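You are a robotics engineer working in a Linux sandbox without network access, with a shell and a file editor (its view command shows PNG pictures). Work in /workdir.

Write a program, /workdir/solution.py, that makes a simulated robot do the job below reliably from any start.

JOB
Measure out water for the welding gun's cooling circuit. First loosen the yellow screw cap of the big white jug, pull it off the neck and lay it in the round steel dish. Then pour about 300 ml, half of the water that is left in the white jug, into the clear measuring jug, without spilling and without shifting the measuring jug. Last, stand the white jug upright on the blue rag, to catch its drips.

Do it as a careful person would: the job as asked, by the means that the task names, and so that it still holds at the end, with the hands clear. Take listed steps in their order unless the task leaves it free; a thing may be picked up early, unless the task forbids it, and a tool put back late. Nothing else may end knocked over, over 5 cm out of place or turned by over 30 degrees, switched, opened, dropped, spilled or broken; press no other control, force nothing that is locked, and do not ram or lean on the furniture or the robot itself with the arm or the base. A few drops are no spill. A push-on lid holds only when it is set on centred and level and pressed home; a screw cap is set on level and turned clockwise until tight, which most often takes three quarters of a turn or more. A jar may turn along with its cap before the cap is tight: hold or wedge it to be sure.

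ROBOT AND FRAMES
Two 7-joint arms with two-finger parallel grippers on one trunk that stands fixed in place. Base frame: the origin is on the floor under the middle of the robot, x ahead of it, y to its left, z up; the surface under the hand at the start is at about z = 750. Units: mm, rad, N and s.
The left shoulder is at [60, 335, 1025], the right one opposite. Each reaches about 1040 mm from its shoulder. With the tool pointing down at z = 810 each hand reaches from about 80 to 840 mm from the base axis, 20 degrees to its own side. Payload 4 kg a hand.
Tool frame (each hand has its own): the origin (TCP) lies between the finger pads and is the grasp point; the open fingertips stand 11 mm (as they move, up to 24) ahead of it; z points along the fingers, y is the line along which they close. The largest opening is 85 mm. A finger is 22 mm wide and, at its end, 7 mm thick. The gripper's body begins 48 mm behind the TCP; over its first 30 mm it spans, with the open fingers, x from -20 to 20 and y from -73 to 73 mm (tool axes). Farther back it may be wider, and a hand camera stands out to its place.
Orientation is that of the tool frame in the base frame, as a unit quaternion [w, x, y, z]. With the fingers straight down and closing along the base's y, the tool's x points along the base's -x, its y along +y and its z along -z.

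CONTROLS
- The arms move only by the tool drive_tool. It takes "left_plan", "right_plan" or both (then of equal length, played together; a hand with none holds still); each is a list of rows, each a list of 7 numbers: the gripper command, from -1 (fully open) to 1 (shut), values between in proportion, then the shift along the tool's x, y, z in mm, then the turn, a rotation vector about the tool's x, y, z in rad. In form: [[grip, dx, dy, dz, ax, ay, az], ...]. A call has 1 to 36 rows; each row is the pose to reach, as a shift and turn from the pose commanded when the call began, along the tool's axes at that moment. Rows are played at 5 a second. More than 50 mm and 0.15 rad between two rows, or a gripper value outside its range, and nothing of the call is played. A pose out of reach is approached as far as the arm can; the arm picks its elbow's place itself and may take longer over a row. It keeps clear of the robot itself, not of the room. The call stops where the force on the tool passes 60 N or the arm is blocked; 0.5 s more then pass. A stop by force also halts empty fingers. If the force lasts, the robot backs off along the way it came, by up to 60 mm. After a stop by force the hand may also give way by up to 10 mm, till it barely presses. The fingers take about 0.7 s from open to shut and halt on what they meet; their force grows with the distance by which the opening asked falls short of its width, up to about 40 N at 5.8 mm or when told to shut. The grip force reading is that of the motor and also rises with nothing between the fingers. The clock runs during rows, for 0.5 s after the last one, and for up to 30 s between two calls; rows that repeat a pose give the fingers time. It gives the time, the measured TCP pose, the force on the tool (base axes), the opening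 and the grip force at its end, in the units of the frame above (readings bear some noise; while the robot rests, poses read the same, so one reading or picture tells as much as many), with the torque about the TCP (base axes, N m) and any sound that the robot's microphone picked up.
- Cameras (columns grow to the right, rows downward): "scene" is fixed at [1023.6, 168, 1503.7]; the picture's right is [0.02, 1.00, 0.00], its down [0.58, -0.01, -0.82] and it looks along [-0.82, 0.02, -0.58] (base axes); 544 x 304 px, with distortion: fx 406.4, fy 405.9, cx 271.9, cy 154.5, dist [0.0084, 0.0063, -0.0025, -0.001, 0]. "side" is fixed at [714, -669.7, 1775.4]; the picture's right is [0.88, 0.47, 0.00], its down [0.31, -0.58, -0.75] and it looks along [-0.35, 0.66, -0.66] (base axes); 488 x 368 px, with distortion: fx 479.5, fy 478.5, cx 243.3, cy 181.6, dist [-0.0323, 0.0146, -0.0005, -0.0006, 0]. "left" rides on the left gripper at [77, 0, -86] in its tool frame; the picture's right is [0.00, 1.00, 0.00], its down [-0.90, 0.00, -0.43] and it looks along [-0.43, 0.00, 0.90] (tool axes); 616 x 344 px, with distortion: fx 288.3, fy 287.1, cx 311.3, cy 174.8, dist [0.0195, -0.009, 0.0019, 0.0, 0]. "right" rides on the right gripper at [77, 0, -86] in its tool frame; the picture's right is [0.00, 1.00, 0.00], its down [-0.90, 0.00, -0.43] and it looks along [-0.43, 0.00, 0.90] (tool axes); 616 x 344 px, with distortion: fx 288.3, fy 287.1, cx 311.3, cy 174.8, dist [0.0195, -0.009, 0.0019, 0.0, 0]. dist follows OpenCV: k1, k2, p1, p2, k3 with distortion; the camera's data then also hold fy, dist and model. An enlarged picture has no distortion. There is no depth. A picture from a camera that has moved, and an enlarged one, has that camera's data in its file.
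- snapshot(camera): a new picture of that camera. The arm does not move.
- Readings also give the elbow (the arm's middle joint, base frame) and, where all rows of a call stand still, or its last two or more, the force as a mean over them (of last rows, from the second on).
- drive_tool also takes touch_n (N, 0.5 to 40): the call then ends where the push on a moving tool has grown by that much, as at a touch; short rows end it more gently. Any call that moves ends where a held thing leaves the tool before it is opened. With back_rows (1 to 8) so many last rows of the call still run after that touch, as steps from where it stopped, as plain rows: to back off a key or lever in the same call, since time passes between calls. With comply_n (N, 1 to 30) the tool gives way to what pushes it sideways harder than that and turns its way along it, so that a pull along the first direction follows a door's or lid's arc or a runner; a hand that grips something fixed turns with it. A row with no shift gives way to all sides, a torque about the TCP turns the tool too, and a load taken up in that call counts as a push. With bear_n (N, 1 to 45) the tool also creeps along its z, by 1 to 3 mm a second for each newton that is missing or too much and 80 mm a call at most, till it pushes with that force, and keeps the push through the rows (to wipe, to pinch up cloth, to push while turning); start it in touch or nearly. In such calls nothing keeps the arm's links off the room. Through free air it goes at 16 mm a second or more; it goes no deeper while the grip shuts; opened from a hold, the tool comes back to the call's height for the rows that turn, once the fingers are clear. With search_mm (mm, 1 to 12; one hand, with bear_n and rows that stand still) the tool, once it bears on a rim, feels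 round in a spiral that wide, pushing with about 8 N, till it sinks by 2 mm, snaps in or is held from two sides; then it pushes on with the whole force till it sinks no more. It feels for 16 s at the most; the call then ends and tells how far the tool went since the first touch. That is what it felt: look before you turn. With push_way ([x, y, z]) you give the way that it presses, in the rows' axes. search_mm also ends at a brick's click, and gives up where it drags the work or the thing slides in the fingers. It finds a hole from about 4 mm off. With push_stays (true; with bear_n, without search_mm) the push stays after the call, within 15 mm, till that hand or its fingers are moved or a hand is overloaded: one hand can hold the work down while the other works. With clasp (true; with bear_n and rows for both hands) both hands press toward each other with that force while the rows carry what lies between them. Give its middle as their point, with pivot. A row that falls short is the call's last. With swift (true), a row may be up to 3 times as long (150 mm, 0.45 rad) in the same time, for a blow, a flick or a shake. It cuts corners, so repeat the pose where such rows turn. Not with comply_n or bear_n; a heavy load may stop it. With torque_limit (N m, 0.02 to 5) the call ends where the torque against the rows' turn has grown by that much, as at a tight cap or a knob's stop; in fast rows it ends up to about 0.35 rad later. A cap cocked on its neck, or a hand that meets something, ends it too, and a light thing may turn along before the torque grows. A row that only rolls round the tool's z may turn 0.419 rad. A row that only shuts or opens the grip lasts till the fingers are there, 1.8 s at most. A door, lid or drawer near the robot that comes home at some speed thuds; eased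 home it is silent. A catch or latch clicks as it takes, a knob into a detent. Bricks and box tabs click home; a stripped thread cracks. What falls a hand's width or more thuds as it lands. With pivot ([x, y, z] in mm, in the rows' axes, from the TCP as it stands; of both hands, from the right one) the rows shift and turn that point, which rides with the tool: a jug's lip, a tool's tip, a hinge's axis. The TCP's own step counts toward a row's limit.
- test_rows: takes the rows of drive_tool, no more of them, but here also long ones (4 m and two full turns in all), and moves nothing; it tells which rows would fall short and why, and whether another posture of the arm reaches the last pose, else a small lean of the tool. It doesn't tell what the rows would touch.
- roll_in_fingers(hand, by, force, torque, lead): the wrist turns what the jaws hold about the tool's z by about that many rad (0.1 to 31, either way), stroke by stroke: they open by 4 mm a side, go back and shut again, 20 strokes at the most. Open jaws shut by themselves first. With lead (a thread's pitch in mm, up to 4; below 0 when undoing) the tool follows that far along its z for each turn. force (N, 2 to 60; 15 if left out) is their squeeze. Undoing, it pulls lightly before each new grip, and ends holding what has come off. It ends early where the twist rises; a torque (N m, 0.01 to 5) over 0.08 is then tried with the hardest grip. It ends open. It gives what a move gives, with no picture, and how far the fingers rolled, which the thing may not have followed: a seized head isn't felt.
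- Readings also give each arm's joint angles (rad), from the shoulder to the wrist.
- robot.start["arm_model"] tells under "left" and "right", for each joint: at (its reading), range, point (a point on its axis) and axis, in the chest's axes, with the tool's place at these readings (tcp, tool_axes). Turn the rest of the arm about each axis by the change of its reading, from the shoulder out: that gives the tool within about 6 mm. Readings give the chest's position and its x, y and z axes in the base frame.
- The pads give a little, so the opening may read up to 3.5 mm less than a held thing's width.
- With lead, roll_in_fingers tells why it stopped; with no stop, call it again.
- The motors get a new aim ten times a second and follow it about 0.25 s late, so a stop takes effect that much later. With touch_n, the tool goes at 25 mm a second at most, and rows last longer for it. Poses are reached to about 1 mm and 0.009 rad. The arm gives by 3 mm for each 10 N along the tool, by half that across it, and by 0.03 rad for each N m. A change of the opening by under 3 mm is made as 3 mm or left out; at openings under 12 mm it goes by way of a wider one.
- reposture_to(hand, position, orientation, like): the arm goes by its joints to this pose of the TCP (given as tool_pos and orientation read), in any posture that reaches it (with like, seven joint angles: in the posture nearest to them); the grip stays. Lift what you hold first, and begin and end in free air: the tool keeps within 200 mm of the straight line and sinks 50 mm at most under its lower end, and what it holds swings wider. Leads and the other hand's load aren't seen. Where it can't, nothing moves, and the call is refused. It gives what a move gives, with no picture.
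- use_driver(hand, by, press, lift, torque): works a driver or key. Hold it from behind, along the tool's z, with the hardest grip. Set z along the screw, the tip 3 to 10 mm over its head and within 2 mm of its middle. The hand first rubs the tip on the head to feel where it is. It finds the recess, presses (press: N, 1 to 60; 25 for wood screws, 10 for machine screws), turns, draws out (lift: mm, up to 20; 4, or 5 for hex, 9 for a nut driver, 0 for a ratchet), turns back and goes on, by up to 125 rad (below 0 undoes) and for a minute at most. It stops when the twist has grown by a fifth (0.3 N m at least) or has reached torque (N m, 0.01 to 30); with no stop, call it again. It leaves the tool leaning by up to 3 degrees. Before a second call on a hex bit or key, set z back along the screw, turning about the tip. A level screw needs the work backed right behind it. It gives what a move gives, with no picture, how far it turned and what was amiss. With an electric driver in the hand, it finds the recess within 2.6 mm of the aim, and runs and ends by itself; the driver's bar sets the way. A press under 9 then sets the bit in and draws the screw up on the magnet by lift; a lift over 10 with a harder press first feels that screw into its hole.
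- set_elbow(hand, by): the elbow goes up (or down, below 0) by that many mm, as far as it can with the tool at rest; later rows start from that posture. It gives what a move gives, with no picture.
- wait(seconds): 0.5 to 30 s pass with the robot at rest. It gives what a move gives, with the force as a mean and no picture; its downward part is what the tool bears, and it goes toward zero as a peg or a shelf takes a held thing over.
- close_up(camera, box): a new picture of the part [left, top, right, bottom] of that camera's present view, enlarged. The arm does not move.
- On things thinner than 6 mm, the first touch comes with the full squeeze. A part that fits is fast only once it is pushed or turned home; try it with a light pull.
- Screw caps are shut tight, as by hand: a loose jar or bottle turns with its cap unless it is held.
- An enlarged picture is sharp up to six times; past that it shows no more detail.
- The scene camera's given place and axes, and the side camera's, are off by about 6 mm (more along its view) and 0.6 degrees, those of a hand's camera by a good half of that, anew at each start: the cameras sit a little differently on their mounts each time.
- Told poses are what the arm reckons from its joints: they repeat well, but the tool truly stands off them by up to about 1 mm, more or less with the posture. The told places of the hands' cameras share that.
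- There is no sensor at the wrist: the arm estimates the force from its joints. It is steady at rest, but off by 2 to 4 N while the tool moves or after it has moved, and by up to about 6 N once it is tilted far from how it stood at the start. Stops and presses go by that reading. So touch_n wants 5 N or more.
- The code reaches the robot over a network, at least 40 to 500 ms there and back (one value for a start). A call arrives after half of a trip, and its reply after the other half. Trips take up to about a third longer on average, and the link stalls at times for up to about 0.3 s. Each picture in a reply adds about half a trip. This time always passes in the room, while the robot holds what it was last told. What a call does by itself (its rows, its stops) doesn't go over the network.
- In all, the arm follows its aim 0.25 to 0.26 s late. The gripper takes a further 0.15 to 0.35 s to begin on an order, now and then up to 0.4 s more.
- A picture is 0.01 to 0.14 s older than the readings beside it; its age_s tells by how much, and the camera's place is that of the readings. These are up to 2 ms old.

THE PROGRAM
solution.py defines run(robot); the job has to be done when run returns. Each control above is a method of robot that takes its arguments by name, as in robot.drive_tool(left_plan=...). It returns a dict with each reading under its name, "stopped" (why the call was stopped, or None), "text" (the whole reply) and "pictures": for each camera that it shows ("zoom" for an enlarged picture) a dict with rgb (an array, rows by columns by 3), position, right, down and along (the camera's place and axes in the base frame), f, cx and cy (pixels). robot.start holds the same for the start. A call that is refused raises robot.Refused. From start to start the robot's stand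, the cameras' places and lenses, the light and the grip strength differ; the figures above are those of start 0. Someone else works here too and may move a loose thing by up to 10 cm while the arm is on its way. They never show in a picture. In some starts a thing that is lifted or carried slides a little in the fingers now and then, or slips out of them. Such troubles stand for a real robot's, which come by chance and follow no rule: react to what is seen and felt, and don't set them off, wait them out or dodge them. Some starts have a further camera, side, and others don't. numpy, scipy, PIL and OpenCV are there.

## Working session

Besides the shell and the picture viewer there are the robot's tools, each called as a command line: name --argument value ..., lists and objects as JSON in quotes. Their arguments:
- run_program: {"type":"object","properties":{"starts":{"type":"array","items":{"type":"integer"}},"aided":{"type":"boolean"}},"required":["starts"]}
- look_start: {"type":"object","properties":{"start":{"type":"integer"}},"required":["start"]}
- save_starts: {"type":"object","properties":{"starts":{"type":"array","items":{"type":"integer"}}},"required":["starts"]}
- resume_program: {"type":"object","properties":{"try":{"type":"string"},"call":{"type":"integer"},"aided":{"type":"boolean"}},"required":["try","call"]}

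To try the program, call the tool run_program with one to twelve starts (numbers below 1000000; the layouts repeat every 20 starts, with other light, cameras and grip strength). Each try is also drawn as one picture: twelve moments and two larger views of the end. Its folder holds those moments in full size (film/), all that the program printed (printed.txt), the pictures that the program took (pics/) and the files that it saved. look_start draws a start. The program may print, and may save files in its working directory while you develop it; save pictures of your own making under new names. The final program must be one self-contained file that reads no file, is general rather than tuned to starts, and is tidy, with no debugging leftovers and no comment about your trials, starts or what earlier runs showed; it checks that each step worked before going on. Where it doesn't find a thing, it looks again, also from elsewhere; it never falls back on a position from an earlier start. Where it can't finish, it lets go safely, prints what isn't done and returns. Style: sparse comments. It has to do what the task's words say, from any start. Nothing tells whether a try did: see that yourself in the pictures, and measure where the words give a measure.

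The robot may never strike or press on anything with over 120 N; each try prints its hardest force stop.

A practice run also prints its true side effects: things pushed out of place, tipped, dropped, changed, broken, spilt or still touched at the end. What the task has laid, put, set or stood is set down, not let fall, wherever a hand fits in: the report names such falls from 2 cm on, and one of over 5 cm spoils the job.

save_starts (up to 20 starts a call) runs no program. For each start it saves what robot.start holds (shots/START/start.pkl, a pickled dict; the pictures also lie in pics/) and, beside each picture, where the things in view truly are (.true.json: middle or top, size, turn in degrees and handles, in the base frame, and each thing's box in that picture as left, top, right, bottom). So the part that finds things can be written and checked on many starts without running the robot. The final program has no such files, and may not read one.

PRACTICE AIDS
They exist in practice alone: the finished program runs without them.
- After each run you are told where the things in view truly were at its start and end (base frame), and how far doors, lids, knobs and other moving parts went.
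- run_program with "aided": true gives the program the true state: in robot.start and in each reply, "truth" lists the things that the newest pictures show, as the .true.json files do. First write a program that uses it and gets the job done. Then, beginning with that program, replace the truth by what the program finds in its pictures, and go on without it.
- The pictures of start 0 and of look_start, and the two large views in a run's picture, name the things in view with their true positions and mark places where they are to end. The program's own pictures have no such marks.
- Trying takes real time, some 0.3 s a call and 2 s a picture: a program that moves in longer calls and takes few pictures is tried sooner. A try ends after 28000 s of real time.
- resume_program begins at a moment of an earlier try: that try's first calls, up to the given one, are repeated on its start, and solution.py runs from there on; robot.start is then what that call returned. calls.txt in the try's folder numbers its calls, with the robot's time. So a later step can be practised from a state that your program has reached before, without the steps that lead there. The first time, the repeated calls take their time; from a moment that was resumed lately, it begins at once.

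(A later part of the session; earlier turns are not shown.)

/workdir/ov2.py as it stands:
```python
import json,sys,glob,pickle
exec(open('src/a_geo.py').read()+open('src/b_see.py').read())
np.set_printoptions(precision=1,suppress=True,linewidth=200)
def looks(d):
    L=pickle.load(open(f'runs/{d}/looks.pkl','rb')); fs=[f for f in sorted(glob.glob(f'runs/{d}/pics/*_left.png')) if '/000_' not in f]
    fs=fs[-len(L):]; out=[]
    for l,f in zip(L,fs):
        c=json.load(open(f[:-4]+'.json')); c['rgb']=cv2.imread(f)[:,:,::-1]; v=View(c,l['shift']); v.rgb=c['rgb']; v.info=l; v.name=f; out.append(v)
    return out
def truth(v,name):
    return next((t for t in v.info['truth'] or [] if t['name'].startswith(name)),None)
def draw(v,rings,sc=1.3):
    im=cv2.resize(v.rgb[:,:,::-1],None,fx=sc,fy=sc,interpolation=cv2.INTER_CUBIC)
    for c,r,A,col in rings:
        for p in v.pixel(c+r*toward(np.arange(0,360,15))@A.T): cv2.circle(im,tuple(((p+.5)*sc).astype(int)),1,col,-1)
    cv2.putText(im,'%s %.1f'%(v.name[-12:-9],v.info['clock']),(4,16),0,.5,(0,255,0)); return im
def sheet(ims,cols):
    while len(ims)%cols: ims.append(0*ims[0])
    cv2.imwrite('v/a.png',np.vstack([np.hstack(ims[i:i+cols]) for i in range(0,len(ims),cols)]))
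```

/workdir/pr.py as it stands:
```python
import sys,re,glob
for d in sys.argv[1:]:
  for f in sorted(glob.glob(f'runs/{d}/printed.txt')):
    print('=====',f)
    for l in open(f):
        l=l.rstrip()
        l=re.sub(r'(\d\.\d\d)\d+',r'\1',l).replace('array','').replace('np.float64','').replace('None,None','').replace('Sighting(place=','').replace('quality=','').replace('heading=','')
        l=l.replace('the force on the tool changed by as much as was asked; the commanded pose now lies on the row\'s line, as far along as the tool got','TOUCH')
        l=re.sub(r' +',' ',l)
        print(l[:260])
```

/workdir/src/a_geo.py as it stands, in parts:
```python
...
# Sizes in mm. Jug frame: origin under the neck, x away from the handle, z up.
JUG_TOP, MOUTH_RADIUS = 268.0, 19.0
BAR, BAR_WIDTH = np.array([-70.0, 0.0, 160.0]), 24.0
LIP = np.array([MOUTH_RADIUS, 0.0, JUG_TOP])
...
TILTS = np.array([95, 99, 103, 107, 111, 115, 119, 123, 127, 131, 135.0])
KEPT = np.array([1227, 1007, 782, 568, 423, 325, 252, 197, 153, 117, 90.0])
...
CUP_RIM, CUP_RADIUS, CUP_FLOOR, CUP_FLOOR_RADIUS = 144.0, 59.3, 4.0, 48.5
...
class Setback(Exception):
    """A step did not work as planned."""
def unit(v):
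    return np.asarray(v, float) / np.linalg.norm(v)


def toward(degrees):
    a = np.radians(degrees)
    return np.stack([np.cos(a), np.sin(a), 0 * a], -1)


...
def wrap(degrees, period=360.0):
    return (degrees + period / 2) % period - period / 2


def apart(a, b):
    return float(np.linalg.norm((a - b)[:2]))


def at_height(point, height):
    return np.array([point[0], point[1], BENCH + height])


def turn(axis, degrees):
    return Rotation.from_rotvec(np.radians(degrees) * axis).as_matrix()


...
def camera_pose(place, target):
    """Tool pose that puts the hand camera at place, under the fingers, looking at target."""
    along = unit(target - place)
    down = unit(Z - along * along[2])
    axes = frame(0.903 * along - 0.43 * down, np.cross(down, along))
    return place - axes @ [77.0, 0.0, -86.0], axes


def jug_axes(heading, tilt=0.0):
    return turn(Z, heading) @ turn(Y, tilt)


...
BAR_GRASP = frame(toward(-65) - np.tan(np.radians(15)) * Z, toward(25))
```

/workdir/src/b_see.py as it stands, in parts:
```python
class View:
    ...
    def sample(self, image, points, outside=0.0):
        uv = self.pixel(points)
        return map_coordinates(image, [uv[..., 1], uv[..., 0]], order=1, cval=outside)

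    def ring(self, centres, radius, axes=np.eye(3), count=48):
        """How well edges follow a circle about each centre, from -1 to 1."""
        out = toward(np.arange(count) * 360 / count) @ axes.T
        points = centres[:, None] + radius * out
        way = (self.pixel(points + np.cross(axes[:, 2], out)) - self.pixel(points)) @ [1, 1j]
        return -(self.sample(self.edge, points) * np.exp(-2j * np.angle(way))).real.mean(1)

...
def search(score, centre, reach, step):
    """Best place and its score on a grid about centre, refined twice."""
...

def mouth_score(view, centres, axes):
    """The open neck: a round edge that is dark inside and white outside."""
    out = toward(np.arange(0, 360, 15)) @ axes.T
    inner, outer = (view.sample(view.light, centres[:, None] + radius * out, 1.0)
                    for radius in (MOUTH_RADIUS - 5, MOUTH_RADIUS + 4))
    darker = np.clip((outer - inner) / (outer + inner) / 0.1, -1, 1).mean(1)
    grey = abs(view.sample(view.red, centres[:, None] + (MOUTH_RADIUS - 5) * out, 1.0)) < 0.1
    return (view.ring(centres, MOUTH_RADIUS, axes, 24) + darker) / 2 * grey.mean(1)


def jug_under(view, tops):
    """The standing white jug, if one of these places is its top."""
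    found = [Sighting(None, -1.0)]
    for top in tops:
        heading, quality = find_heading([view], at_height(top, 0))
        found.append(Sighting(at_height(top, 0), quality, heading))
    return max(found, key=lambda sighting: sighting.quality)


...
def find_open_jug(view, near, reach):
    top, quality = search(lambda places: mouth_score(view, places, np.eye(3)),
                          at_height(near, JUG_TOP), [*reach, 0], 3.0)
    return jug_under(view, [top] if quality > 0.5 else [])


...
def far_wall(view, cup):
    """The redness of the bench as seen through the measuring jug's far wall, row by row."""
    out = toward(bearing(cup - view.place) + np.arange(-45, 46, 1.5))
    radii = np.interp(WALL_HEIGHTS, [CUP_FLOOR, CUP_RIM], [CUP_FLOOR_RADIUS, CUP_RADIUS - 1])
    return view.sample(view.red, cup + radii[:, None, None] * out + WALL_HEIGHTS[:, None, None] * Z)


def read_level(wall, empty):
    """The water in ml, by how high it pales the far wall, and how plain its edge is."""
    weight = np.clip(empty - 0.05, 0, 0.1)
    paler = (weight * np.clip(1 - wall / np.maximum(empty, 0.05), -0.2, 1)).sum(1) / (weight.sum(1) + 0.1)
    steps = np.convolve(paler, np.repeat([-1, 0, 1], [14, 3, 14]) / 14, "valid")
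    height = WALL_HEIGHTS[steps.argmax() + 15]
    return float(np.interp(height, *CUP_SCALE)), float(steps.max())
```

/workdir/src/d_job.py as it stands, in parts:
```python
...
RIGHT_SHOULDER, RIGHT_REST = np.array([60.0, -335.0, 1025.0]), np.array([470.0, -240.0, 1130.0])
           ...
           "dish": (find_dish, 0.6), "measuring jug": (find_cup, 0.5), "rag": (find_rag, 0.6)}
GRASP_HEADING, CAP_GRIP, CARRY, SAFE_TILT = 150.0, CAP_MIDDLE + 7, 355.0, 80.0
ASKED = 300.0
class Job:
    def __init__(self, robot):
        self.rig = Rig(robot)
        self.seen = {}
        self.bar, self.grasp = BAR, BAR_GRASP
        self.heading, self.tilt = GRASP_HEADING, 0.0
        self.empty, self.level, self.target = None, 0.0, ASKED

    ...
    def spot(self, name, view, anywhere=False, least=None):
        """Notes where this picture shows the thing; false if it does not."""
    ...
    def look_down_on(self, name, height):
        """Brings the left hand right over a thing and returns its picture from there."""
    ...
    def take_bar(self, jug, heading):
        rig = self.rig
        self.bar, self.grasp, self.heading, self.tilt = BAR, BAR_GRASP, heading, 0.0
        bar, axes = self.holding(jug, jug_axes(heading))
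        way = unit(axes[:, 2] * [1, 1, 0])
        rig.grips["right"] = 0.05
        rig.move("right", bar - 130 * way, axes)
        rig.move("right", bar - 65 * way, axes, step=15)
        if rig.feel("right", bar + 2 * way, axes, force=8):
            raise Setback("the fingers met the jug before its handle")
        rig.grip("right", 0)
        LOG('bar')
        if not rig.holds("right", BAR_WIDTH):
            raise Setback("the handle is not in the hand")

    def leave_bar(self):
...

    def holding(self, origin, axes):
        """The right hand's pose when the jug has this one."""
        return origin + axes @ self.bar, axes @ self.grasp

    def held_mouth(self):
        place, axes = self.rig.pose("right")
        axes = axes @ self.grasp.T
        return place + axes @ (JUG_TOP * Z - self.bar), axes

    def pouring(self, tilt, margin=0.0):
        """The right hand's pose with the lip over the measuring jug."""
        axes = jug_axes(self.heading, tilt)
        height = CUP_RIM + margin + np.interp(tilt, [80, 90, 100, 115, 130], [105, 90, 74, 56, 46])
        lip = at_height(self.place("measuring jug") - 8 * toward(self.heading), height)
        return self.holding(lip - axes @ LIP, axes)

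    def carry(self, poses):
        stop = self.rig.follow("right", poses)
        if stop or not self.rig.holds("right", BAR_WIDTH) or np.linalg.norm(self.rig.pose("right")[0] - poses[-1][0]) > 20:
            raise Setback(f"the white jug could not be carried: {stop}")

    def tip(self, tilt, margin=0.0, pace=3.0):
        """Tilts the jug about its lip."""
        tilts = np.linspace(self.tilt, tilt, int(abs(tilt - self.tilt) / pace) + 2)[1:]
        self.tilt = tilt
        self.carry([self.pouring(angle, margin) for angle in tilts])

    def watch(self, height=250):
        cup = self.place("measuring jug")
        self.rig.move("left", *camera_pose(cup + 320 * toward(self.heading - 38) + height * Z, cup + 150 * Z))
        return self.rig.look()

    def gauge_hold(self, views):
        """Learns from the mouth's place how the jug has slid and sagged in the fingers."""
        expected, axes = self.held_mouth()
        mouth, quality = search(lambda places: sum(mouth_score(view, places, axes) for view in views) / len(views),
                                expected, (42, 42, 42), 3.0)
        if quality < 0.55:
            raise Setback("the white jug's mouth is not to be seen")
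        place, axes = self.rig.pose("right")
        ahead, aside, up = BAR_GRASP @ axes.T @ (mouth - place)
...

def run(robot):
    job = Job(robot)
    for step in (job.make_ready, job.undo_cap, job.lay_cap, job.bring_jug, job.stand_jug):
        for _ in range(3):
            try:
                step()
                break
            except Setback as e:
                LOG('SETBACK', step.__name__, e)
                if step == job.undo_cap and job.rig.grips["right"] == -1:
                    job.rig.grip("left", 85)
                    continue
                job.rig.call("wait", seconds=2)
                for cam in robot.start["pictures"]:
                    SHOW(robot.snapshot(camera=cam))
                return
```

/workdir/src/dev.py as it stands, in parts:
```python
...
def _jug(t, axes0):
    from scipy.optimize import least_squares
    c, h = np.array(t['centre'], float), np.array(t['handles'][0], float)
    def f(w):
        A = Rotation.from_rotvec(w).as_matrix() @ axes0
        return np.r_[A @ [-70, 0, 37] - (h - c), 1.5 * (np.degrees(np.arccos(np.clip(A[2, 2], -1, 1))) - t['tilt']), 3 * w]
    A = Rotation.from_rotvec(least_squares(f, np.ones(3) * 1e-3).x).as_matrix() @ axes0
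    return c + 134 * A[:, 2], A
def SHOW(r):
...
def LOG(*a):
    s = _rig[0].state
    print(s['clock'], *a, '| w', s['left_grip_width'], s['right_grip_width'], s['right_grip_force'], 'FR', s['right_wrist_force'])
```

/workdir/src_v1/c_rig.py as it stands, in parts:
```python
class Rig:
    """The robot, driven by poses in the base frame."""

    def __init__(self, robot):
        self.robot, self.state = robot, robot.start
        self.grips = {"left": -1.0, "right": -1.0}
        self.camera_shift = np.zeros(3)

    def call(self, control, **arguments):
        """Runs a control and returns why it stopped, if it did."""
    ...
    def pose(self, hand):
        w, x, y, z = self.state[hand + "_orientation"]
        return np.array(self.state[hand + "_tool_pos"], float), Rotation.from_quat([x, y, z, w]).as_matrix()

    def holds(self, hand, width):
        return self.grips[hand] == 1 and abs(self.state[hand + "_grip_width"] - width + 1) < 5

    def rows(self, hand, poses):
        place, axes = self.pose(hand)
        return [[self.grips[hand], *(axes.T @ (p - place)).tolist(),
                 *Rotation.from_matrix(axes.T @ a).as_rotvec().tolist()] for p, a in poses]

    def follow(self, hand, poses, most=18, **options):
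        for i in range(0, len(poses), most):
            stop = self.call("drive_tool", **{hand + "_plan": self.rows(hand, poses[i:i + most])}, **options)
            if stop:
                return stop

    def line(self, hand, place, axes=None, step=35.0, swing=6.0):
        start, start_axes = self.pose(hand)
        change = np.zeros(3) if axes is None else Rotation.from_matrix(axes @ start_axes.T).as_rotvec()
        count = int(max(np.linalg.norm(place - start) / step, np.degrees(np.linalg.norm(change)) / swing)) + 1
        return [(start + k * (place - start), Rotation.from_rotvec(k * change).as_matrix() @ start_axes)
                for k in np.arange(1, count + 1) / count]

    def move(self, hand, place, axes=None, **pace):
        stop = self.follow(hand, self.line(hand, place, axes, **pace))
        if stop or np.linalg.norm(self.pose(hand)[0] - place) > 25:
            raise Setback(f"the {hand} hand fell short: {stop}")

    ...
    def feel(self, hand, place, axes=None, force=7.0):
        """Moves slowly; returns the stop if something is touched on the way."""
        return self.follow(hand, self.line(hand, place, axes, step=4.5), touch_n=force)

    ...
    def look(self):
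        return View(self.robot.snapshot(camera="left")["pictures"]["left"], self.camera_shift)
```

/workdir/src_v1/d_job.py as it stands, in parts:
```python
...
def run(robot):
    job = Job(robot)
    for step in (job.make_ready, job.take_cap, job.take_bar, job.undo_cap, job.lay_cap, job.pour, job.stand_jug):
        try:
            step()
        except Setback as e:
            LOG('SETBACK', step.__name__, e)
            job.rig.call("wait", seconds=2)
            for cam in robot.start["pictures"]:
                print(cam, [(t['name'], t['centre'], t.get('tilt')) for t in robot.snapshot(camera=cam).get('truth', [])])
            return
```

View /workdir/v/a.png

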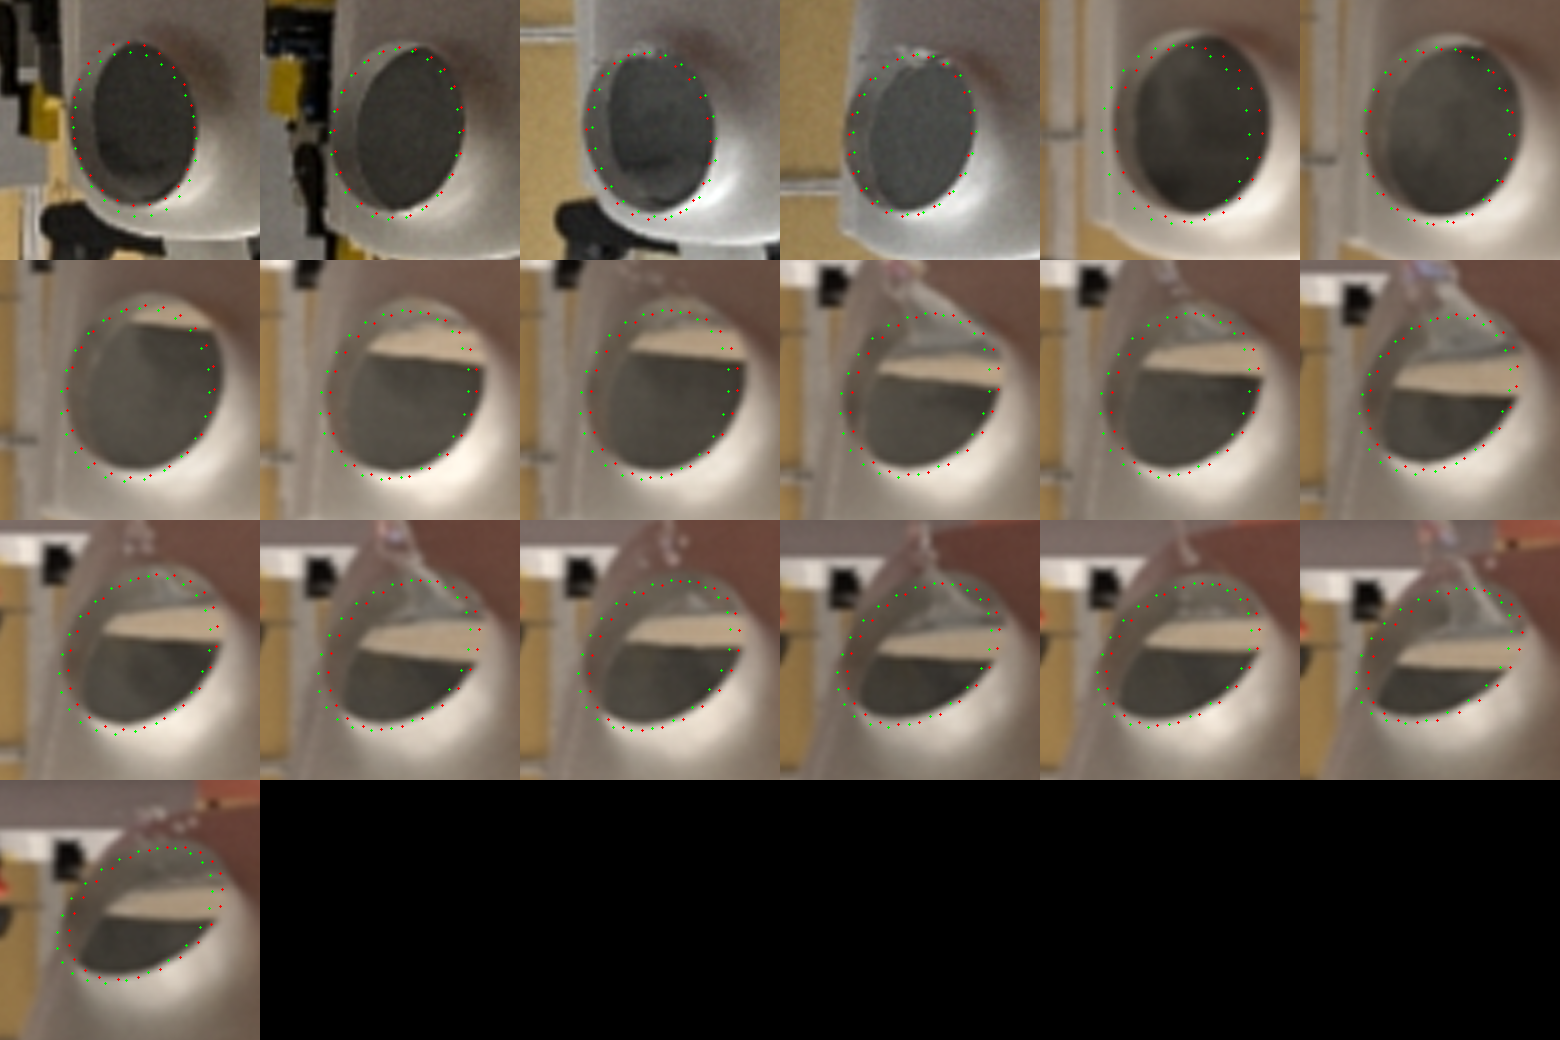

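```bash
cd /workdir; python3 - <<'E'
s=open('src/a_geo.py').read()
s=s.replace('JUG_TOP, MOUTH_RADIUS = 268.0, 19.0','JUG_TOP, MOUTH_RADIUS, NECK_LENGTH = 255.0, 20.5, 9.0')
s+='''# Under the jug's weight the pads give by about this much.
LOADED_BAR, LOADED_GRASP = BAR + [1, -3, 1], turn(unit([3, 1.5, 2.5]), -4) @ BAR_GRASP
'''
open('src/a_geo.py','w').write(s)

s=open('src/b_see.py').read()
old=s[s.index('def mouth_score'):s.index('def jug_under')]
new='''def mouth_score(view, centres, axes, arc=175):
    """How well the open neck, dark inside and white outside, fits these centres, on the arc opposite the lip."""
    out = toward(np.arange(180 - arc, 181 + arc, 10)) @ axes.T
    far = out @ (centres.mean(0) - view.place) > 0
    middles = centres[:, None] - NECK_LENGTH * far[:, None] * axes[:, 2]
    core, inner, outer = (view.sample(view.light, middles + (MOUTH_RADIUS + gap) * out, 1.0) for gap in (-9, -2, 2))
    grey = abs(view.sample(view.red, middles + (MOUTH_RADIUS - 6) * out, 1.0)) < 0.1
    dark = np.maximum(core, inner)
    return np.tanh(10 * (outer - dark) / (outer + dark)).mean(1) * grey.mean(1)


'''
s=s.replace(old,new)
s=s.replace("at_height(near, JUG_TOP), [*reach, 0], 3.0)\n    return jug_under(view, [top] if quality > 0.5 else [])","at_height(near, JUG_TOP + 2), [*reach, 0], 3.0)\n    return jug_under(view, [top] if quality > 0.6 else [])")
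open('src/b_see.py','w').write(s)

s=open('src/c_rig.py').read()
s=s.replace('''    def follow(self, hand, poses, most=18, **options):
        for i in range(0, len(poses), most):
            stop = self.call("drive_tool", **{hand + "_plan": self.rows(hand, poses[i:i + most])}, **options)''','''    def follow(self, hand, poses, **options):
        for i in range(0, len(poses), 36):
            stop = self.call("drive_tool", **{hand + "_plan": self.rows(hand, poses[i:i + 36])}, **options)''')
old=s[s.index('    def line('):s.index('    def move(')]
new='''    def line(self, hand, place, axes=None, step=35.0, swing=6.0, eased=False):
        """Poses from here to there, at most step mm and swing degrees apart."""
        start, start_axes = self.pose(hand)
        change = np.zeros(3) if axes is None else Rotation.from_matrix(axes @ start_axes.T).as_rotvec()
        length = max(np.linalg.norm(place - start) / step, np.degrees(np.linalg.norm(change)) / swing)
        return [(start + k * (place - start), Rotation.from_rotvec(k * change).as_matrix() @ start_axes)
                for k in shares(length, eased)]

'''
s=s.replace(old,new)
s=s.replace('''class Rig:''','''def shares(length, eased):
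    """Shares of a way that is so many rows long at top speed."""
    k = np.linspace(0, 1, int(length * (np.pi / 2 if eased else 1)) + 2)[1:]
    return (1 - np.cos(np.pi * k)) / 2 if eased else k


class Rig:''')
open('src/c_rig.py','w').write(s)

s=open('src/d_job.py').read()
s=s.replace("355.0, 80.0","355.0, 70.0")
s=s.replace("self.empty, self.level, self.target = None, 0.0, ASKED","self.empty, self.level, self.target, self.brink = None, 0.0, ASKED, 97.0")
old=s[s.index('    def holding('):s.index('def run(robot)')]
new='''    def holding(self, origin, axes):
        """The right hand's pose when the jug has this one."""
        return origin + axes @ self.bar, axes @ self.grasp

    def jug_pose(self):
        place, axes = self.rig.pose("right")
        axes = axes @ self.grasp.T
        return place - axes @ self.bar, axes

    def tilt(self):
        return np.degrees(np.arccos(np.clip(self.jug_pose()[1][2, 2], -1, 1)))

    def pouring(self, tilt, margin=0.0):
        """The right hand's pose with the lip over the measuring jug, a little short of its middle."""
        axes = jug_axes(self.heading, tilt)
        height = CUP_RIM + margin + np.interp(tilt, [70, 80, 90, 100, 115, 130], [110, 102, 90, 74, 56, 46])
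        lip = at_height(self.place("measuring jug") - 17 * toward(self.heading), height)
        return self.holding(lip - axes @ LIP, axes)

    def bear(self, poses):
        rig = self.rig
        stop = rig.follow("right", poses)
        if stop or not rig.holds("right", BAR_WIDTH) or np.linalg.norm(rig.pose("right")[0] - poses[-1][0]) > 20:
            raise Setback(f"the white jug could not be carried: {stop}")

    def carry(self, place, axes=None, step=22.0, swing=4.0):
        self.bear(self.rig.line("right", place, axes, step, swing, eased=True))

    def tip(self, tilt, margin=0.0, swing=1.5, eased=True, pause=0.0):
        """Tilts the jug about its lip."""
        start = self.tilt()
        tilts = [start] * round(5 * pause) + list(start + (tilt - start) * shares(abs(tilt - start) / swing, eased))
        self.bear([self.pouring(angle, margin) for angle in tilts])

    def watch(self):
        """Brings the left camera to where it sees the measuring jug from the side, and the mouth over it."""
        cup = self.place("measuring jug")
        # The farther the measuring jug stands, the more the white jug points away, to spare the shoulder.
        self.heading = np.clip(160 - 0.26 * (apart(cup, RIGHT_SHOULDER) - 785), 135, 165)
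        self.rig.move("left", *camera_pose(cup + 320 * toward(self.heading - 38) + 250 * Z, cup + 150 * Z))

    def cup_stayed(self, view):
        cup = self.place("measuring jug")
        if not self.spot("measuring jug", view, least=0.3):
            raise Setback("the measuring jug is not to be seen")
        return apart(self.place("measuring jug"), cup) < 15

    def hold_stayed(self, view):
        """Learns from the mouth's place whether the jug has slid or sagged in the fingers, and how."""
        origin, axes = self.jug_pose()
        expected = JUG_TOP * Z
        mouth, quality = search(lambda places: mouth_score(view, origin + places @ axes.T, axes, 90),
                                expected, (42, 0, 42), 2.0)
        LOG('mouth', mouth - expected, quality)
        if quality < 0.55:
            raise Setback("the white jug's mouth is not to be seen")
        if np.linalg.norm((mouth - expected) * [1, 0, 0.6]) < 7:
            return True
        ahead, _, up = mouth - self.bar
        rise = np.sqrt(max(ahead ** 2 + up ** 2 - self.bar[0] ** 2, 0))
        sag = np.degrees(np.arctan2(ahead, up) - np.arctan2(-self.bar[0], rise))
        self.bar, self.grasp = np.array([*self.bar[:2], JUG_TOP - rise]), turn(Y, -sag) @ self.grasp
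        LOG('new hold', self.bar, sag)
        return False

    def lift_jug(self):
        start = self.rig.pose("right")[0]
        self.bar, self.grasp = LOADED_BAR, LOADED_GRASP
        self.carry(start + 25 * Z, step=9)
        LOG('lifted 25')
        self.carry(at_height(start, CARRY))
        LOG('lifted')

    def aim(self):
        """Brings the mouth over the measuring jug, and returns a picture that shows both in their places."""
        rig = self.rig
        if self.tilt() < SAFE_TILT - 10:
            self.look_down_on("measuring jug", 330)
            self.watch()
            self.lift_jug()
            self.carry(rig.pose("right")[0], jug_axes(self.heading, SAFE_TILT) @ self.grasp)
            LOG('tilted')
        self.cup_stayed(rig.look())
        for _ in range(4):
            self.watch()
            self.carry(*self.pouring(SAFE_TILT, 20), step=18)
            LOG('over cup', rig.pose("right")[0] - self.pouring(SAFE_TILT, 20)[0], rig.state['right_joint angles'])
            self.tip(86, 20)
            view = rig.look()
            if self.cup_stayed(view):
                self.hold_stayed(view)
                self.carry(*self.pouring(90), step=6, swing=1)
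                view = rig.look()
                if self.cup_stayed(view) and self.hold_stayed(view):
                    return view
            self.tip(SAFE_TILT, 20)
        raise Setback("the mouth could not be brought over the measuring jug")

    def run_water(self, view):
        """Tilts on, step by step, while watching the level, and tilts back in time."""
        rig, cup = self.rig, self.place("measuring jug")
        floor = search(lambda places: view.ring(places + CUP_FLOOR * Z, CUP_FLOOR_RADIUS), cup, (6, 6, 0), 1.5)[0]
        rim = cup[None] + CUP_RIM * Z
        sharp = view.ring(rim, CUP_RADIUS)[0]
        if self.empty is None:
            self.empty = far_wall(view, floor)
        LOG('floor', floor, 'rim', sharp)
        self.tip(self.brink)
        kept, readings, pause = np.interp(self.brink, TILTS, KEPT), [], 0.0
        try:
            while kept > (KEPT[-1] if self.level else 250):
                view = rig.look()
                if view.ring(rim, CUP_RADIUS)[0] < 0.4 * sharp or not self.hold_stayed(view):
                    raise Setback("something moved while pouring")
                self.read(view, floor)
                readings.append((rig.state["clock"], self.level))
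                times, levels = np.transpose(readings[-3:])
                cycle = np.ptp(times) / max(len(times) - 1, 1)
                rate = max((levels[-1] - levels[0]) / max(np.ptp(times), 1), 1)
                if self.level > 120 and len(readings) > 3:
                    filling = self.level + np.interp(self.tilt(), TILTS, KEPT) + 3.5 * rate
                    self.target = ASKED + np.clip((filling / 2 - ASKED) / 2, -45, 45)
                    LOG('filling', filling)
                missing = self.target - self.level - rate * (0.3 + 0.6 * cycle)
                LOG('tilt %.1f kept %.0f level %.0f rate %.1f target %.0f missing %.0f rim %.2f' % (self.tilt(), kept, self.level, rate, self.target, missing, view.ring(rim, CUP_RADIUS)[0]))
                if missing < max(rate * cycle, 5):
                    pause = np.clip(missing / rate, 0, cycle)
                    break
                kept -= np.clip(0.3 * missing, 10, 45) if self.level else max(45, 0.08 * kept)
                self.tip(np.interp(-kept, -KEPT, TILTS), swing=3, eased=False)
        finally:
            self.brink = max(self.tilt() - 3, 97)
            self.tip(92, swing=5, eased=False, pause=pause)
        view = rig.look()
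        self.read(view, floor)
        LOG('poured', self.level, 'of', self.target)
        return view

    def read(self, view, floor):
        level, plain = read_level(far_wall(view, floor), self.empty)
        LOG('read', level, plain)
        if plain > 0.12:
            self.level = level

    def pour(self):
        view = self.aim()
        for _ in range(3):
            view = self.run_water(view)
            if not self.level:
                raise Setback("no water is to be seen in the measuring jug")
            if self.level > self.target - 25:
                return
        raise Setback("too little water is in the measuring jug")

    def rag_seen(self, least):
        rag = self.place("rag")
        self.rig.move("left", *camera_pose(rag + [0, 350, 320], rag + 40 * Z))
        if not self.spot("rag", self.rig.look(), least=least):
            raise Setback("the rag is not to be seen")
        return np.clip(170 + wrap(self.seen["rag"].heading - 170, 90), 150, 180)

    def stand_jug(self):
        rig = self.rig

        def over(heading, height):
            return self.holding(self.place("rag") + height * Z, jug_axes(heading))

        self.tip(SAFE_TILT, 20, swing=5)
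        self.bar, self.grasp = LOADED_BAR, LOADED_GRASP
        place = rig.pose("right")[0]
        goal, axes = over(170, CARRY - BAR[2])
        self.carry(at_height(place + 170 * unit(goal - place), CARRY), step=30)
        self.carry(goal, axes, step=35, swing=6.5)
        LOG('upright')
        rig.rise("left", 300)
        heading = self.rag_seen(0.6)
        self.carry(*over(heading, 165), step=30)
        self.carry(*over(heading, 60), step=25)
        heading = self.rag_seen(0.25)
        LOG('touch', rig.feel("right", *over(heading, -10), force=8), rig.pose("right")[0])
        self.rag_seen(0.15)
        self.leave_bar()
        self.seen["open jug"] = self.seen["rag"]
        view = self.look_down_on("open jug", 420)


'''
s=s.replace(old,new)
s=s.replace("self.heading, self.tilt = GRASP_HEADING, 0.0\n","self.heading = GRASP_HEADING\n")
s=s.replace("self.bar, self.grasp, self.heading, self.tilt = BAR, BAR_GRASP, heading, 0.0","self.bar, self.grasp = BAR, BAR_GRASP")
s=s.replace("job.bring_jug","job.pour")
open('src/d_job.py','w').write(s)
E
cat > src/dry.py <<'E'
def _pour(self):
    view = self.aim()
    self.tip(97)
    view = self.rig.look()
    self.hold_stayed(view)
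    LOG('dry', self.tilt(), self.rig.state['right_joint angles'])
    self.tip(92, swing=5, eased=False)
Job.pour = _pour
E
cat > build.sh <<'E'
cat src/a_geo.py src/b_see.py src/c_rig.py src/d_job.py src/dev.py "$@" > solution.py
python3 -c "import solution"
E
sed -i 's/return c + 134 \* A\[:, 2\], A/return c + 121 * A[:, 2], A/' src/dev.py
sh build.sh
```

```text
(no output)
```

run_program --starts '[3]' --aided true

```text
start 3: the program ran to its end; ended at 177 s after 98 calls; force stops 0; side effects: water jug tipped; water jug is still touched; picture: runs/014_start3/film.png
truly, at the start (base frame, mm): deionised water jug middle [450.0, 150.0, 884.0], turned -90.0 degrees; measuring jug middle [445.0, 430.0, 822.0], turned 0.0 degrees; shop rag middle [413.0, -92.0, 753.0], its own corners [[316.0, 2.0, 753.0], [317.0, -183.0, 753.0], [503.0, -183.0, 755.0], [503.0, 2.0, 753.0]], 100% lying open; lid middle [450.0, 150.0, 1010.0], turned -90.0 degrees; wire brush middle [575.0, 520.0, 770.0], turned -86.0 degrees; parts dish middle [420.0, 630.0, 771.0], turned -90.0 degrees; reinforcing bracket middle [606.0, 308.0, 775.0], turned -86.0 degrees; marker pen middle [568.0, -90.0, 759.0], turned -95.0 degrees; worn electrode cap middle [630.0, 15.0, 761.0], turned -90.0 degrees; reinforcing bracket middle [610.0, 92.0, 775.0], turned -83.0 degrees
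truly, at the end (base frame, mm): deionised water jug middle [533.0, 353.0, 1007.0], turned 139.0 degrees; measuring jug middle [445.0, 430.0, 822.0], turned 0.0 degrees; shop rag middle [413.0, -92.0, 753.0], its own corners [[316.0, 2.0, 753.0], [317.0, -183.0, 753.0], [503.0, -183.0, 755.0], [503.0, 2.0, 753.0]], 100% lying open; lid middle [423.0, 627.0, 775.0], turned -93.0 degrees; parts dish middle [420.0, 630.0, 771.0], turned -90.0 degrees; blue air valve middle [465.0, 855.0, 832.0], turned to 0.0 degrees (shut 0.0, open 90.0); wire brush middle [575.0, 520.0, 770.0], turned -86.0 degrees; reinforcing bracket middle [606.0, 308.0, 775.0], turned -86.0 degrees; reinforcing bracket middle [610.0, 236.0, 775.0], turned -96.0 degrees; blue bracket tray middle [610.0, 200.0, 759.0], turned -90.0 degrees; reinforcing bracket middle [606.0, 164.0, 775.0], turned -88.0 degrees; reinforcing bracket middle [610.0, 92.0, 775.0], turned -83.0 degrees
truly, parts that move: clamp switch turns from 0 (shut) to 60 (open) degrees: 0 at the start, 0 to 0 on the way, 0 at the end; blue reset button slides from 0 (shut) to 4 (open) mm: -0 at the start, -0 to -0 on the way, -0 at the end; weld switch turns from 0 (shut) to 60 (open) degrees: 0 at the start, 0 to 0 on the way, 0 at the end; zero count button slides from 0 (shut) to 4 (open) mm: -0 at the start, -0 to -0 on the way, -0 at the end; blue air valve turns from 0 (shut) to 90 (open) degrees: 0 at the start, 0 to 0 on the way, 0 at the end
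-0.2, -5.3]
        T 161.0 deion[516, 366, 1022]142.0,116 (mouth [430. 432. 969.] in hand [ -1.   3. 254.] rot [2. 1. 2.])
161.0 mouth [-2.4  0.   6.4] 0.6556076407432556 | w 85.3 24.1 35.9 FR [-1.2, 1.3, -5.3]
161.0 read 242.53731343283582 0.15716622104602201 | w 85.3 24.1 35.9 FR [-1.2, 1.3, -5.3]
161.0 filling 833.9137759535515 | w 85.3 24.1 35.9 FR [-1.2, 1.3, -5.3]
161.0 tilt 116.1 kept 302 level 243 rate 82.1 target 345 missing 29 rim 0.28 | w 85.3 24.1 35.9 FR [-1.2, 1.3, -5.3]
        T 163.2 deion[532, 352, 1007]148.0,92 (mouth [ 435.  424. 1003.] in hand [ -2.   5. 255.] rot [1. 1. 3.])
163.2 read 194.02985074626866 0.49418000397937656 | w 85.3 24.1 35.9 FR [-1.1, 0.8, -5.2]
163.2 poured 194.02985074626866 of 345.0 | w 85.3 24.1 35.9 FR [-1.1, 0.8, -5.2]
163.2 floor [426.7 434.3 750. ] rim 0.3195545859249754 | w 85.3 24.1 35.9 FR [-1.1, 0.8, -5.2]
        T 168.2 deion[519, 363, 1020]142.0,113 (mouth [431. 432. 973.] in hand [ -1.   2. 254.] rot [3. 1. 3.])
168.2 mouth [-1.1  0.   2.7] 0.8803062438964844 | w 85.3 24.1 35.5 FR [-1.2, 0.6, -3.2]
168.2 read 203.3582089552239 0.5115737605041691 | w 85.3 24.1 35.5 FR [-1.2, 0.6, -3.2]
168.2 tilt 112.7 kept 370 level 203 rate 1.0 target 345 missing 141 rim 0.34 | w 85.3 24.1 35.5 FR [-1.2, 0.6, -3.2]
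        T 169.1 deion[518, 365, 1021]143.0,115 (mouth [430. 431. 970.] in hand [ -1.   4. 254.] rot [2. 1. 3.])
169.1 mouth [-1.1  0.   2.7] 0.8148013353347778 | w 85.3 24.1 35.8 FR [-0.9, 0.4, -5.5]
169.1 read 205.22388059701493 0.5265869162560972 | w 85.3 24.1 35.8 FR [-0.9, 0.4, -5.5]
169.1 tilt 114.8 kept 328 level 205 rate 1.9 target 345 missing 138 rim 0.30 | w 85.3 24.1 35.8 FR [-0.9, 0.4, -5.5]
        T 169.9 deion[516, 366, 1022]142.0,117 (mouth [431. 433. 968.] in hand [ -0.   2. 254.] rot [3. 1. 3.])
169.9 mouth [-2.9  0.   6.2] 0.6594639420509338 | w 85.3 24.1 36.2 FR [-1.5, 0.3, -4.4]
169.9 read 216.4179104477612 0.4830457711858408 | w 85.3 24.1 36.2 FR [-1.5, 0.3, -4.4]
169.9 tilt 116.9 kept 287 level 216 rate 7.7 target 345 missing 122 rim 0.27 | w 85.3 24.1 36.2 FR [-1.5, 0.3, -4.4]
        T 171.2 deion[512, 368, 1026]143.0,119 (mouth [421. 422. 967.] in hand [ -2.  16. 254.] rot [-3.  1.  6.])
171.2 mouth [0.2 0.  2. ] 0.5128594636917114 | w 85.3 24.1 35.3 FR [-0.4, 0.4, -4.0]
        T 173.8 deion[534, 353, 1007]140.0,92 (mouth [ 436.  424. 1003.] in hand [ -2.   6. 255.] rot [1. 1. 3.])
173.8 SETBACK pour the white jug's mouth is not to be seen | w 85.3 24.1 34.9 FR [-0.5, 0.8, -3.7]
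```

```bash
cd /workdir; python3 pr.py '014_*' | sed -n '/spot measuring jug.*0.8/,$p' | sed 's/| w.*//' 
```

```text
114.7 spot measuring jug ([433., 429., 750.]), 0.85, 0.0) 
 T 120.9 deion[451, 143, 906]-29.0,3 (mouth [ 449. 149. 1027.] in hand [ 1. 2. 253.] rot [2. 2. 1.])
120.9 lifted 25 
 T 124.1 deion[451, 141, 1077]-28.0,4 (mouth [ 451. 149. 1198.] in hand [ 1. 2. 253.] rot [3. 2. 2.])
124.1 lifted 
 T 130.4 deion[510, 112, 1032]-38.0,70 (mouth [ 418. 179. 1074.] in hand [ 0. 3. 254.] rot [2. 1. 3.])
130.4 tilted 
130.4 spot measuring jug ([426.7, 436.7, 750. ]), 0.51, 0.0) 
 T 137.2 deion[535, 351, 1005]-39.0,70 (mouth [ 445. 420. 1046.] in hand [ -1. 4. 255.] rot [2. 1. 3.])
137.2 over cup [ 1.5 -0.7 0.8] [1.21, 0.72, 0.35, 1.31, -2.64, -0.01, 0.52] 
 T 141.9 deion[534, 352, 1024]-40.0,86 (mouth [ 437. 424. 1033.] in hand [ -1. 4. 255.] rot [2. 1. 3.])
141.9 spot measuring jug ([426. , 436.7, 750. ]), 0.51, 0.0) 
141.9 mouth [-0.7 0. -0.4] 0.92 
 T 144.2 deion[533, 352, 1006]-53.0,90 (mouth [ 436. 424. 1006.] in hand [ -1. 5. 254.] rot [2. 2. 3.])
144.2 spot measuring jug ([426.7, 436.7, 750. ]), 0.52, 0.0) 
144.2 mouth [-1.1 0. 1.6] 0.94 
144.2 floor [426.5 437. 750. ] rim 0.33 
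 T 146.6 deion[531, 353, 1010]144.0,97 (mouth [434. 424. 995.] in hand [ -0. 6. 254.] rot [1. 2. 4.])
146.6 mouth [-0.7 0. 2.7] 0.87 
146.6 read 343.75 0.05 
146.6 tilt 96.9 kept 1117 level 0 rate 1.0 target 300 missing 300 rim 0.33 
 T 148.2 deion[529, 356, 1009]141.0,99 (mouth [435. 430. 991.] in hand [ -1. 1. 255.] rot [3. 2. 3.])
148.2 mouth [-1.6 0. 7.3] 0.82 
148.2 read 333.33 0.04 
148.2 tilt 98.6 kept 1028 level 0 rate 1.0 target 300 missing 299 rim 0.33 
 T 149.3 deion[529, 356, 1012]144.0,100 (mouth [431. 424. 991.] in hand [ -2. 8. 255.] rot [-0. 1. 4.])
149.3 mouth [-1.8 0. 7.3] 0.84 
149.3 read 108.20 0.03 
149.3 tilt 100.5 kept 945 level 0 rate 1.0 target 300 missing 299 rim 0.34 
 T 150.1 deion[528, 356, 1011]142.0,101 (mouth [433. 427. 988.] in hand [ -2. 5. 255.] rot [1. 1. 3.])
150.1 mouth [-1.1 0. 2.4] 0.84 
150.1 read 347.91 0.04 
150.1 tilt 101.5 kept 870 level 0 rate 1.0 target 300 missing 299 rim 0.33 
 T 151.0 deion[528, 358, 1013]143.0,102 (mouth [433. 429. 988.] in hand [ -2. 4. 254.] rot [1. 1. 2.])
151.0 mouth [-1.1 0. 3.8] 0.91 
151.0 read 343.75 0.05 
151.0 tilt 102.3 kept 800 level 0 rate 1.0 target 300 missing 299 rim 0.31 
 T 152.3 deion[527, 357, 1014]142.0,104 (mouth [434. 429. 985.] in hand [ -1. 3. 254.] rot [2. 1. 3.])
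152.3 mouth [-0.9 0. 2. ] 0.86 
152.3 read 195.89 0.04 
152.3 tilt 104.0 kept 736 level 0 rate 1.0 target 300 missing 299 rim 0.33 
 T 153.2 deion[526, 358, 1014]143.0,105 (mouth [433. 428. 983.] in hand [ -1. 3. 254.] rot [2. 1. 2.])
153.2 mouth [-1.1 0. 1.8] 0.90 
153.2 read 337.5 0.04 
153.2 tilt 105.0 kept 677 level 0 rate 1.0 target 300 missing 299 rim 0.32 
 T 154.0 deion[525, 358, 1015]142.0,106 (mouth [434. 430. 982.] in hand [ -0. 2. 254.] rot [3. 1. 3.])
154.0 mouth [-0.7 0. 1.8] 0.89 
154.0 read 329.16 0.04 
154.0 tilt 105.9 kept 623 level 0 rate 1.0 target 300 missing 299 rim 0.36 
 T 155.4 deion[524, 360, 1016]142.0,107 (mouth [433. 431. 981.] in hand [ -0. 2. 254.] rot [3. 1. 3.])
155.4 mouth [-0.2 0. 1.8] 0.90 
155.4 read 106.34 0.04 
155.4 tilt 106.7 kept 573 level 0 rate 1.0 target 300 missing 299 rim 0.33 
 T 156.2 deion[523, 360, 1016]143.0,108 (mouth [431. 429. 979.] in hand [ -2. 5. 254.] rot [2. 1. 3.])
156.2 mouth [-0.9 0. 2.7] 0.88 
156.2 read 341.66 0.04 
156.2 tilt 108.4 kept 527 level 0 rate 1.0 target 300 missing 299 rim 0.30 
 T 157.2 deion[522, 361, 1018]142.0,109 (mouth [431. 430. 979.] in hand [ -1. 3. 254.] rot [3. 1. 3.])
157.2 mouth [-0.4 0. 2. ] 0.93 
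157.2 read 3.73 0.23 
157.2 tilt 109.3 kept 482 level 4 rate 2.1 target 300 missing 295 rim 0.29 
 T 158.1 deion[522, 362, 1019]142.0,110 (mouth [425. 421. 977.] in hand [ -2. 14. 254.] rot [-3. 1. 6.])
158.1 mouth [-0.9 0. 1.8] 0.84 
158.1 read 29.85 0.25 
158.1 tilt 110.5 kept 437 level 30 rate 15.7 target 300 missing 256 rim 0.26 
 T 159.0 deion[520, 361, 1019]143.0,112 (mouth [431. 430. 974.] in hand [ -1. 4. 255.] rot [2. 1. 3.])
159.0 mouth [-1.6 0. 2.7] 0.83 
159.0 read 78.35 0.32 
159.0 tilt 112.1 kept 392 level 78 rate 41.5 target 300 missing 187 rim 0.24 
 T 160.0 deion[518, 365, 1020]142.0,114 (mouth [429. 431. 971.] in hand [ -1. 3. 255.] rot [2. 1. 2.])
160.0 mouth [-1.1 0. 2.7] 0.76 
160.0 read 108.20 0.35 
160.0 tilt 114.0 kept 347 level 108 rate 41.2 target 300 missing 156 rim 0.26 
 T 161.0 deion[516, 366, 1022]142.0,116 (mouth [430. 432. 969.] in hand [ -1. 3. 254.] rot [2. 1. 2.])
161.0 mouth [-2.4 0. 6.4] 0.65 
161.0 read 242.53 0.15 
161.0 filling 833.91 
161.0 tilt 116.1 kept 302 level 243 rate 82.1 target 345 missing 29 rim 0.28 
 T 163.2 deion[532, 352, 1007]148.0,92 (mouth [ 435. 424. 1003.] in hand [ -2. 5. 255.] rot [1. 1. 3.])
163.2 read 194.02 0.49 
163.2 poured 194.02 of 345.0 
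163.2 floor [426.7 434.3 750. ] rim 0.31 
 T 168.2 deion[519, 363, 1020]142.0,113 (mouth [431. 432. 973.] in hand [ -1. 2. 254.] rot [3. 1. 3.])
168.2 mouth [-1.1 0. 2.7] 0.88 
168.2 read 203.35 0.51 
168.2 tilt 112.7 kept 370 level 203 rate 1.0 target 345 missing 141 rim 0.34 
 T 169.1 deion[518, 365, 1021]143.0,115 (mouth [430. 431. 970.] in hand [ -1. 4. 254.] rot [2. 1. 3.])
169.1 mouth [-1.1 0. 2.7] 0.81 
169.1 read 205.22 0.52 
169.1 tilt 114.8 kept 328 level 205 rate 1.9 target 345 missing 138 rim 0.30 
 T 169.9 deion[516, 366, 1022]142.0,117 (mouth [431. 433. 968.] in hand [ -0. 2. 254.] rot [3. 1. 3.])
169.9 mouth [-2.9 0. 6.2] 0.65 
169.9 read 216.41 0.48 
169.9 tilt 116.9 kept 287 level 216 rate 7.7 target 345 missing 122 rim 0.27 
 T 171.2 deion[512, 368, 1026]143.0,119 (mouth [421. 422. 967.] in hand [ -2. 16. 254.] rot [-3. 1. 6.])
171.2 mouth [0.2 0. 2. ] 0.51 
 T 173.8 deion[534, 353, 1007]140.0,92 (mouth [ 436. 424. 1003.] in hand [ -2. 6. 255.] rot [1. 1. 3.])
173.8 SETBACK pour the white jug's mouth is not to be seen 
```

```bash
cd /workdir; cat > t10.py <<'E'
from ov2 import *
d=sys.argv[1]; t0=float(sys.argv[2]); t1=float(sys.argv[3]) if len(sys.argv)>3 else 1e9
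ims=[]
for v in looks(d):
    if t0<v.info['clock']<t1:
        im=cv2.resize(v.rgb[20:335,235:385,::-1],None,fx=2,fy=2,interpolation=cv2.INTER_CUBIC)[::-1,::-1].copy(); im=cv2.convertScaleAbs(im,alpha=1.3)
        cv2.putText(im,'%.1f'%v.info['clock'],(4,16),0,.6,(0,255,0),2); ims.append(im)
sheet(ims[:12],6)
E
python3 t10.py 014_start3 156
```

```text
(no output)
```

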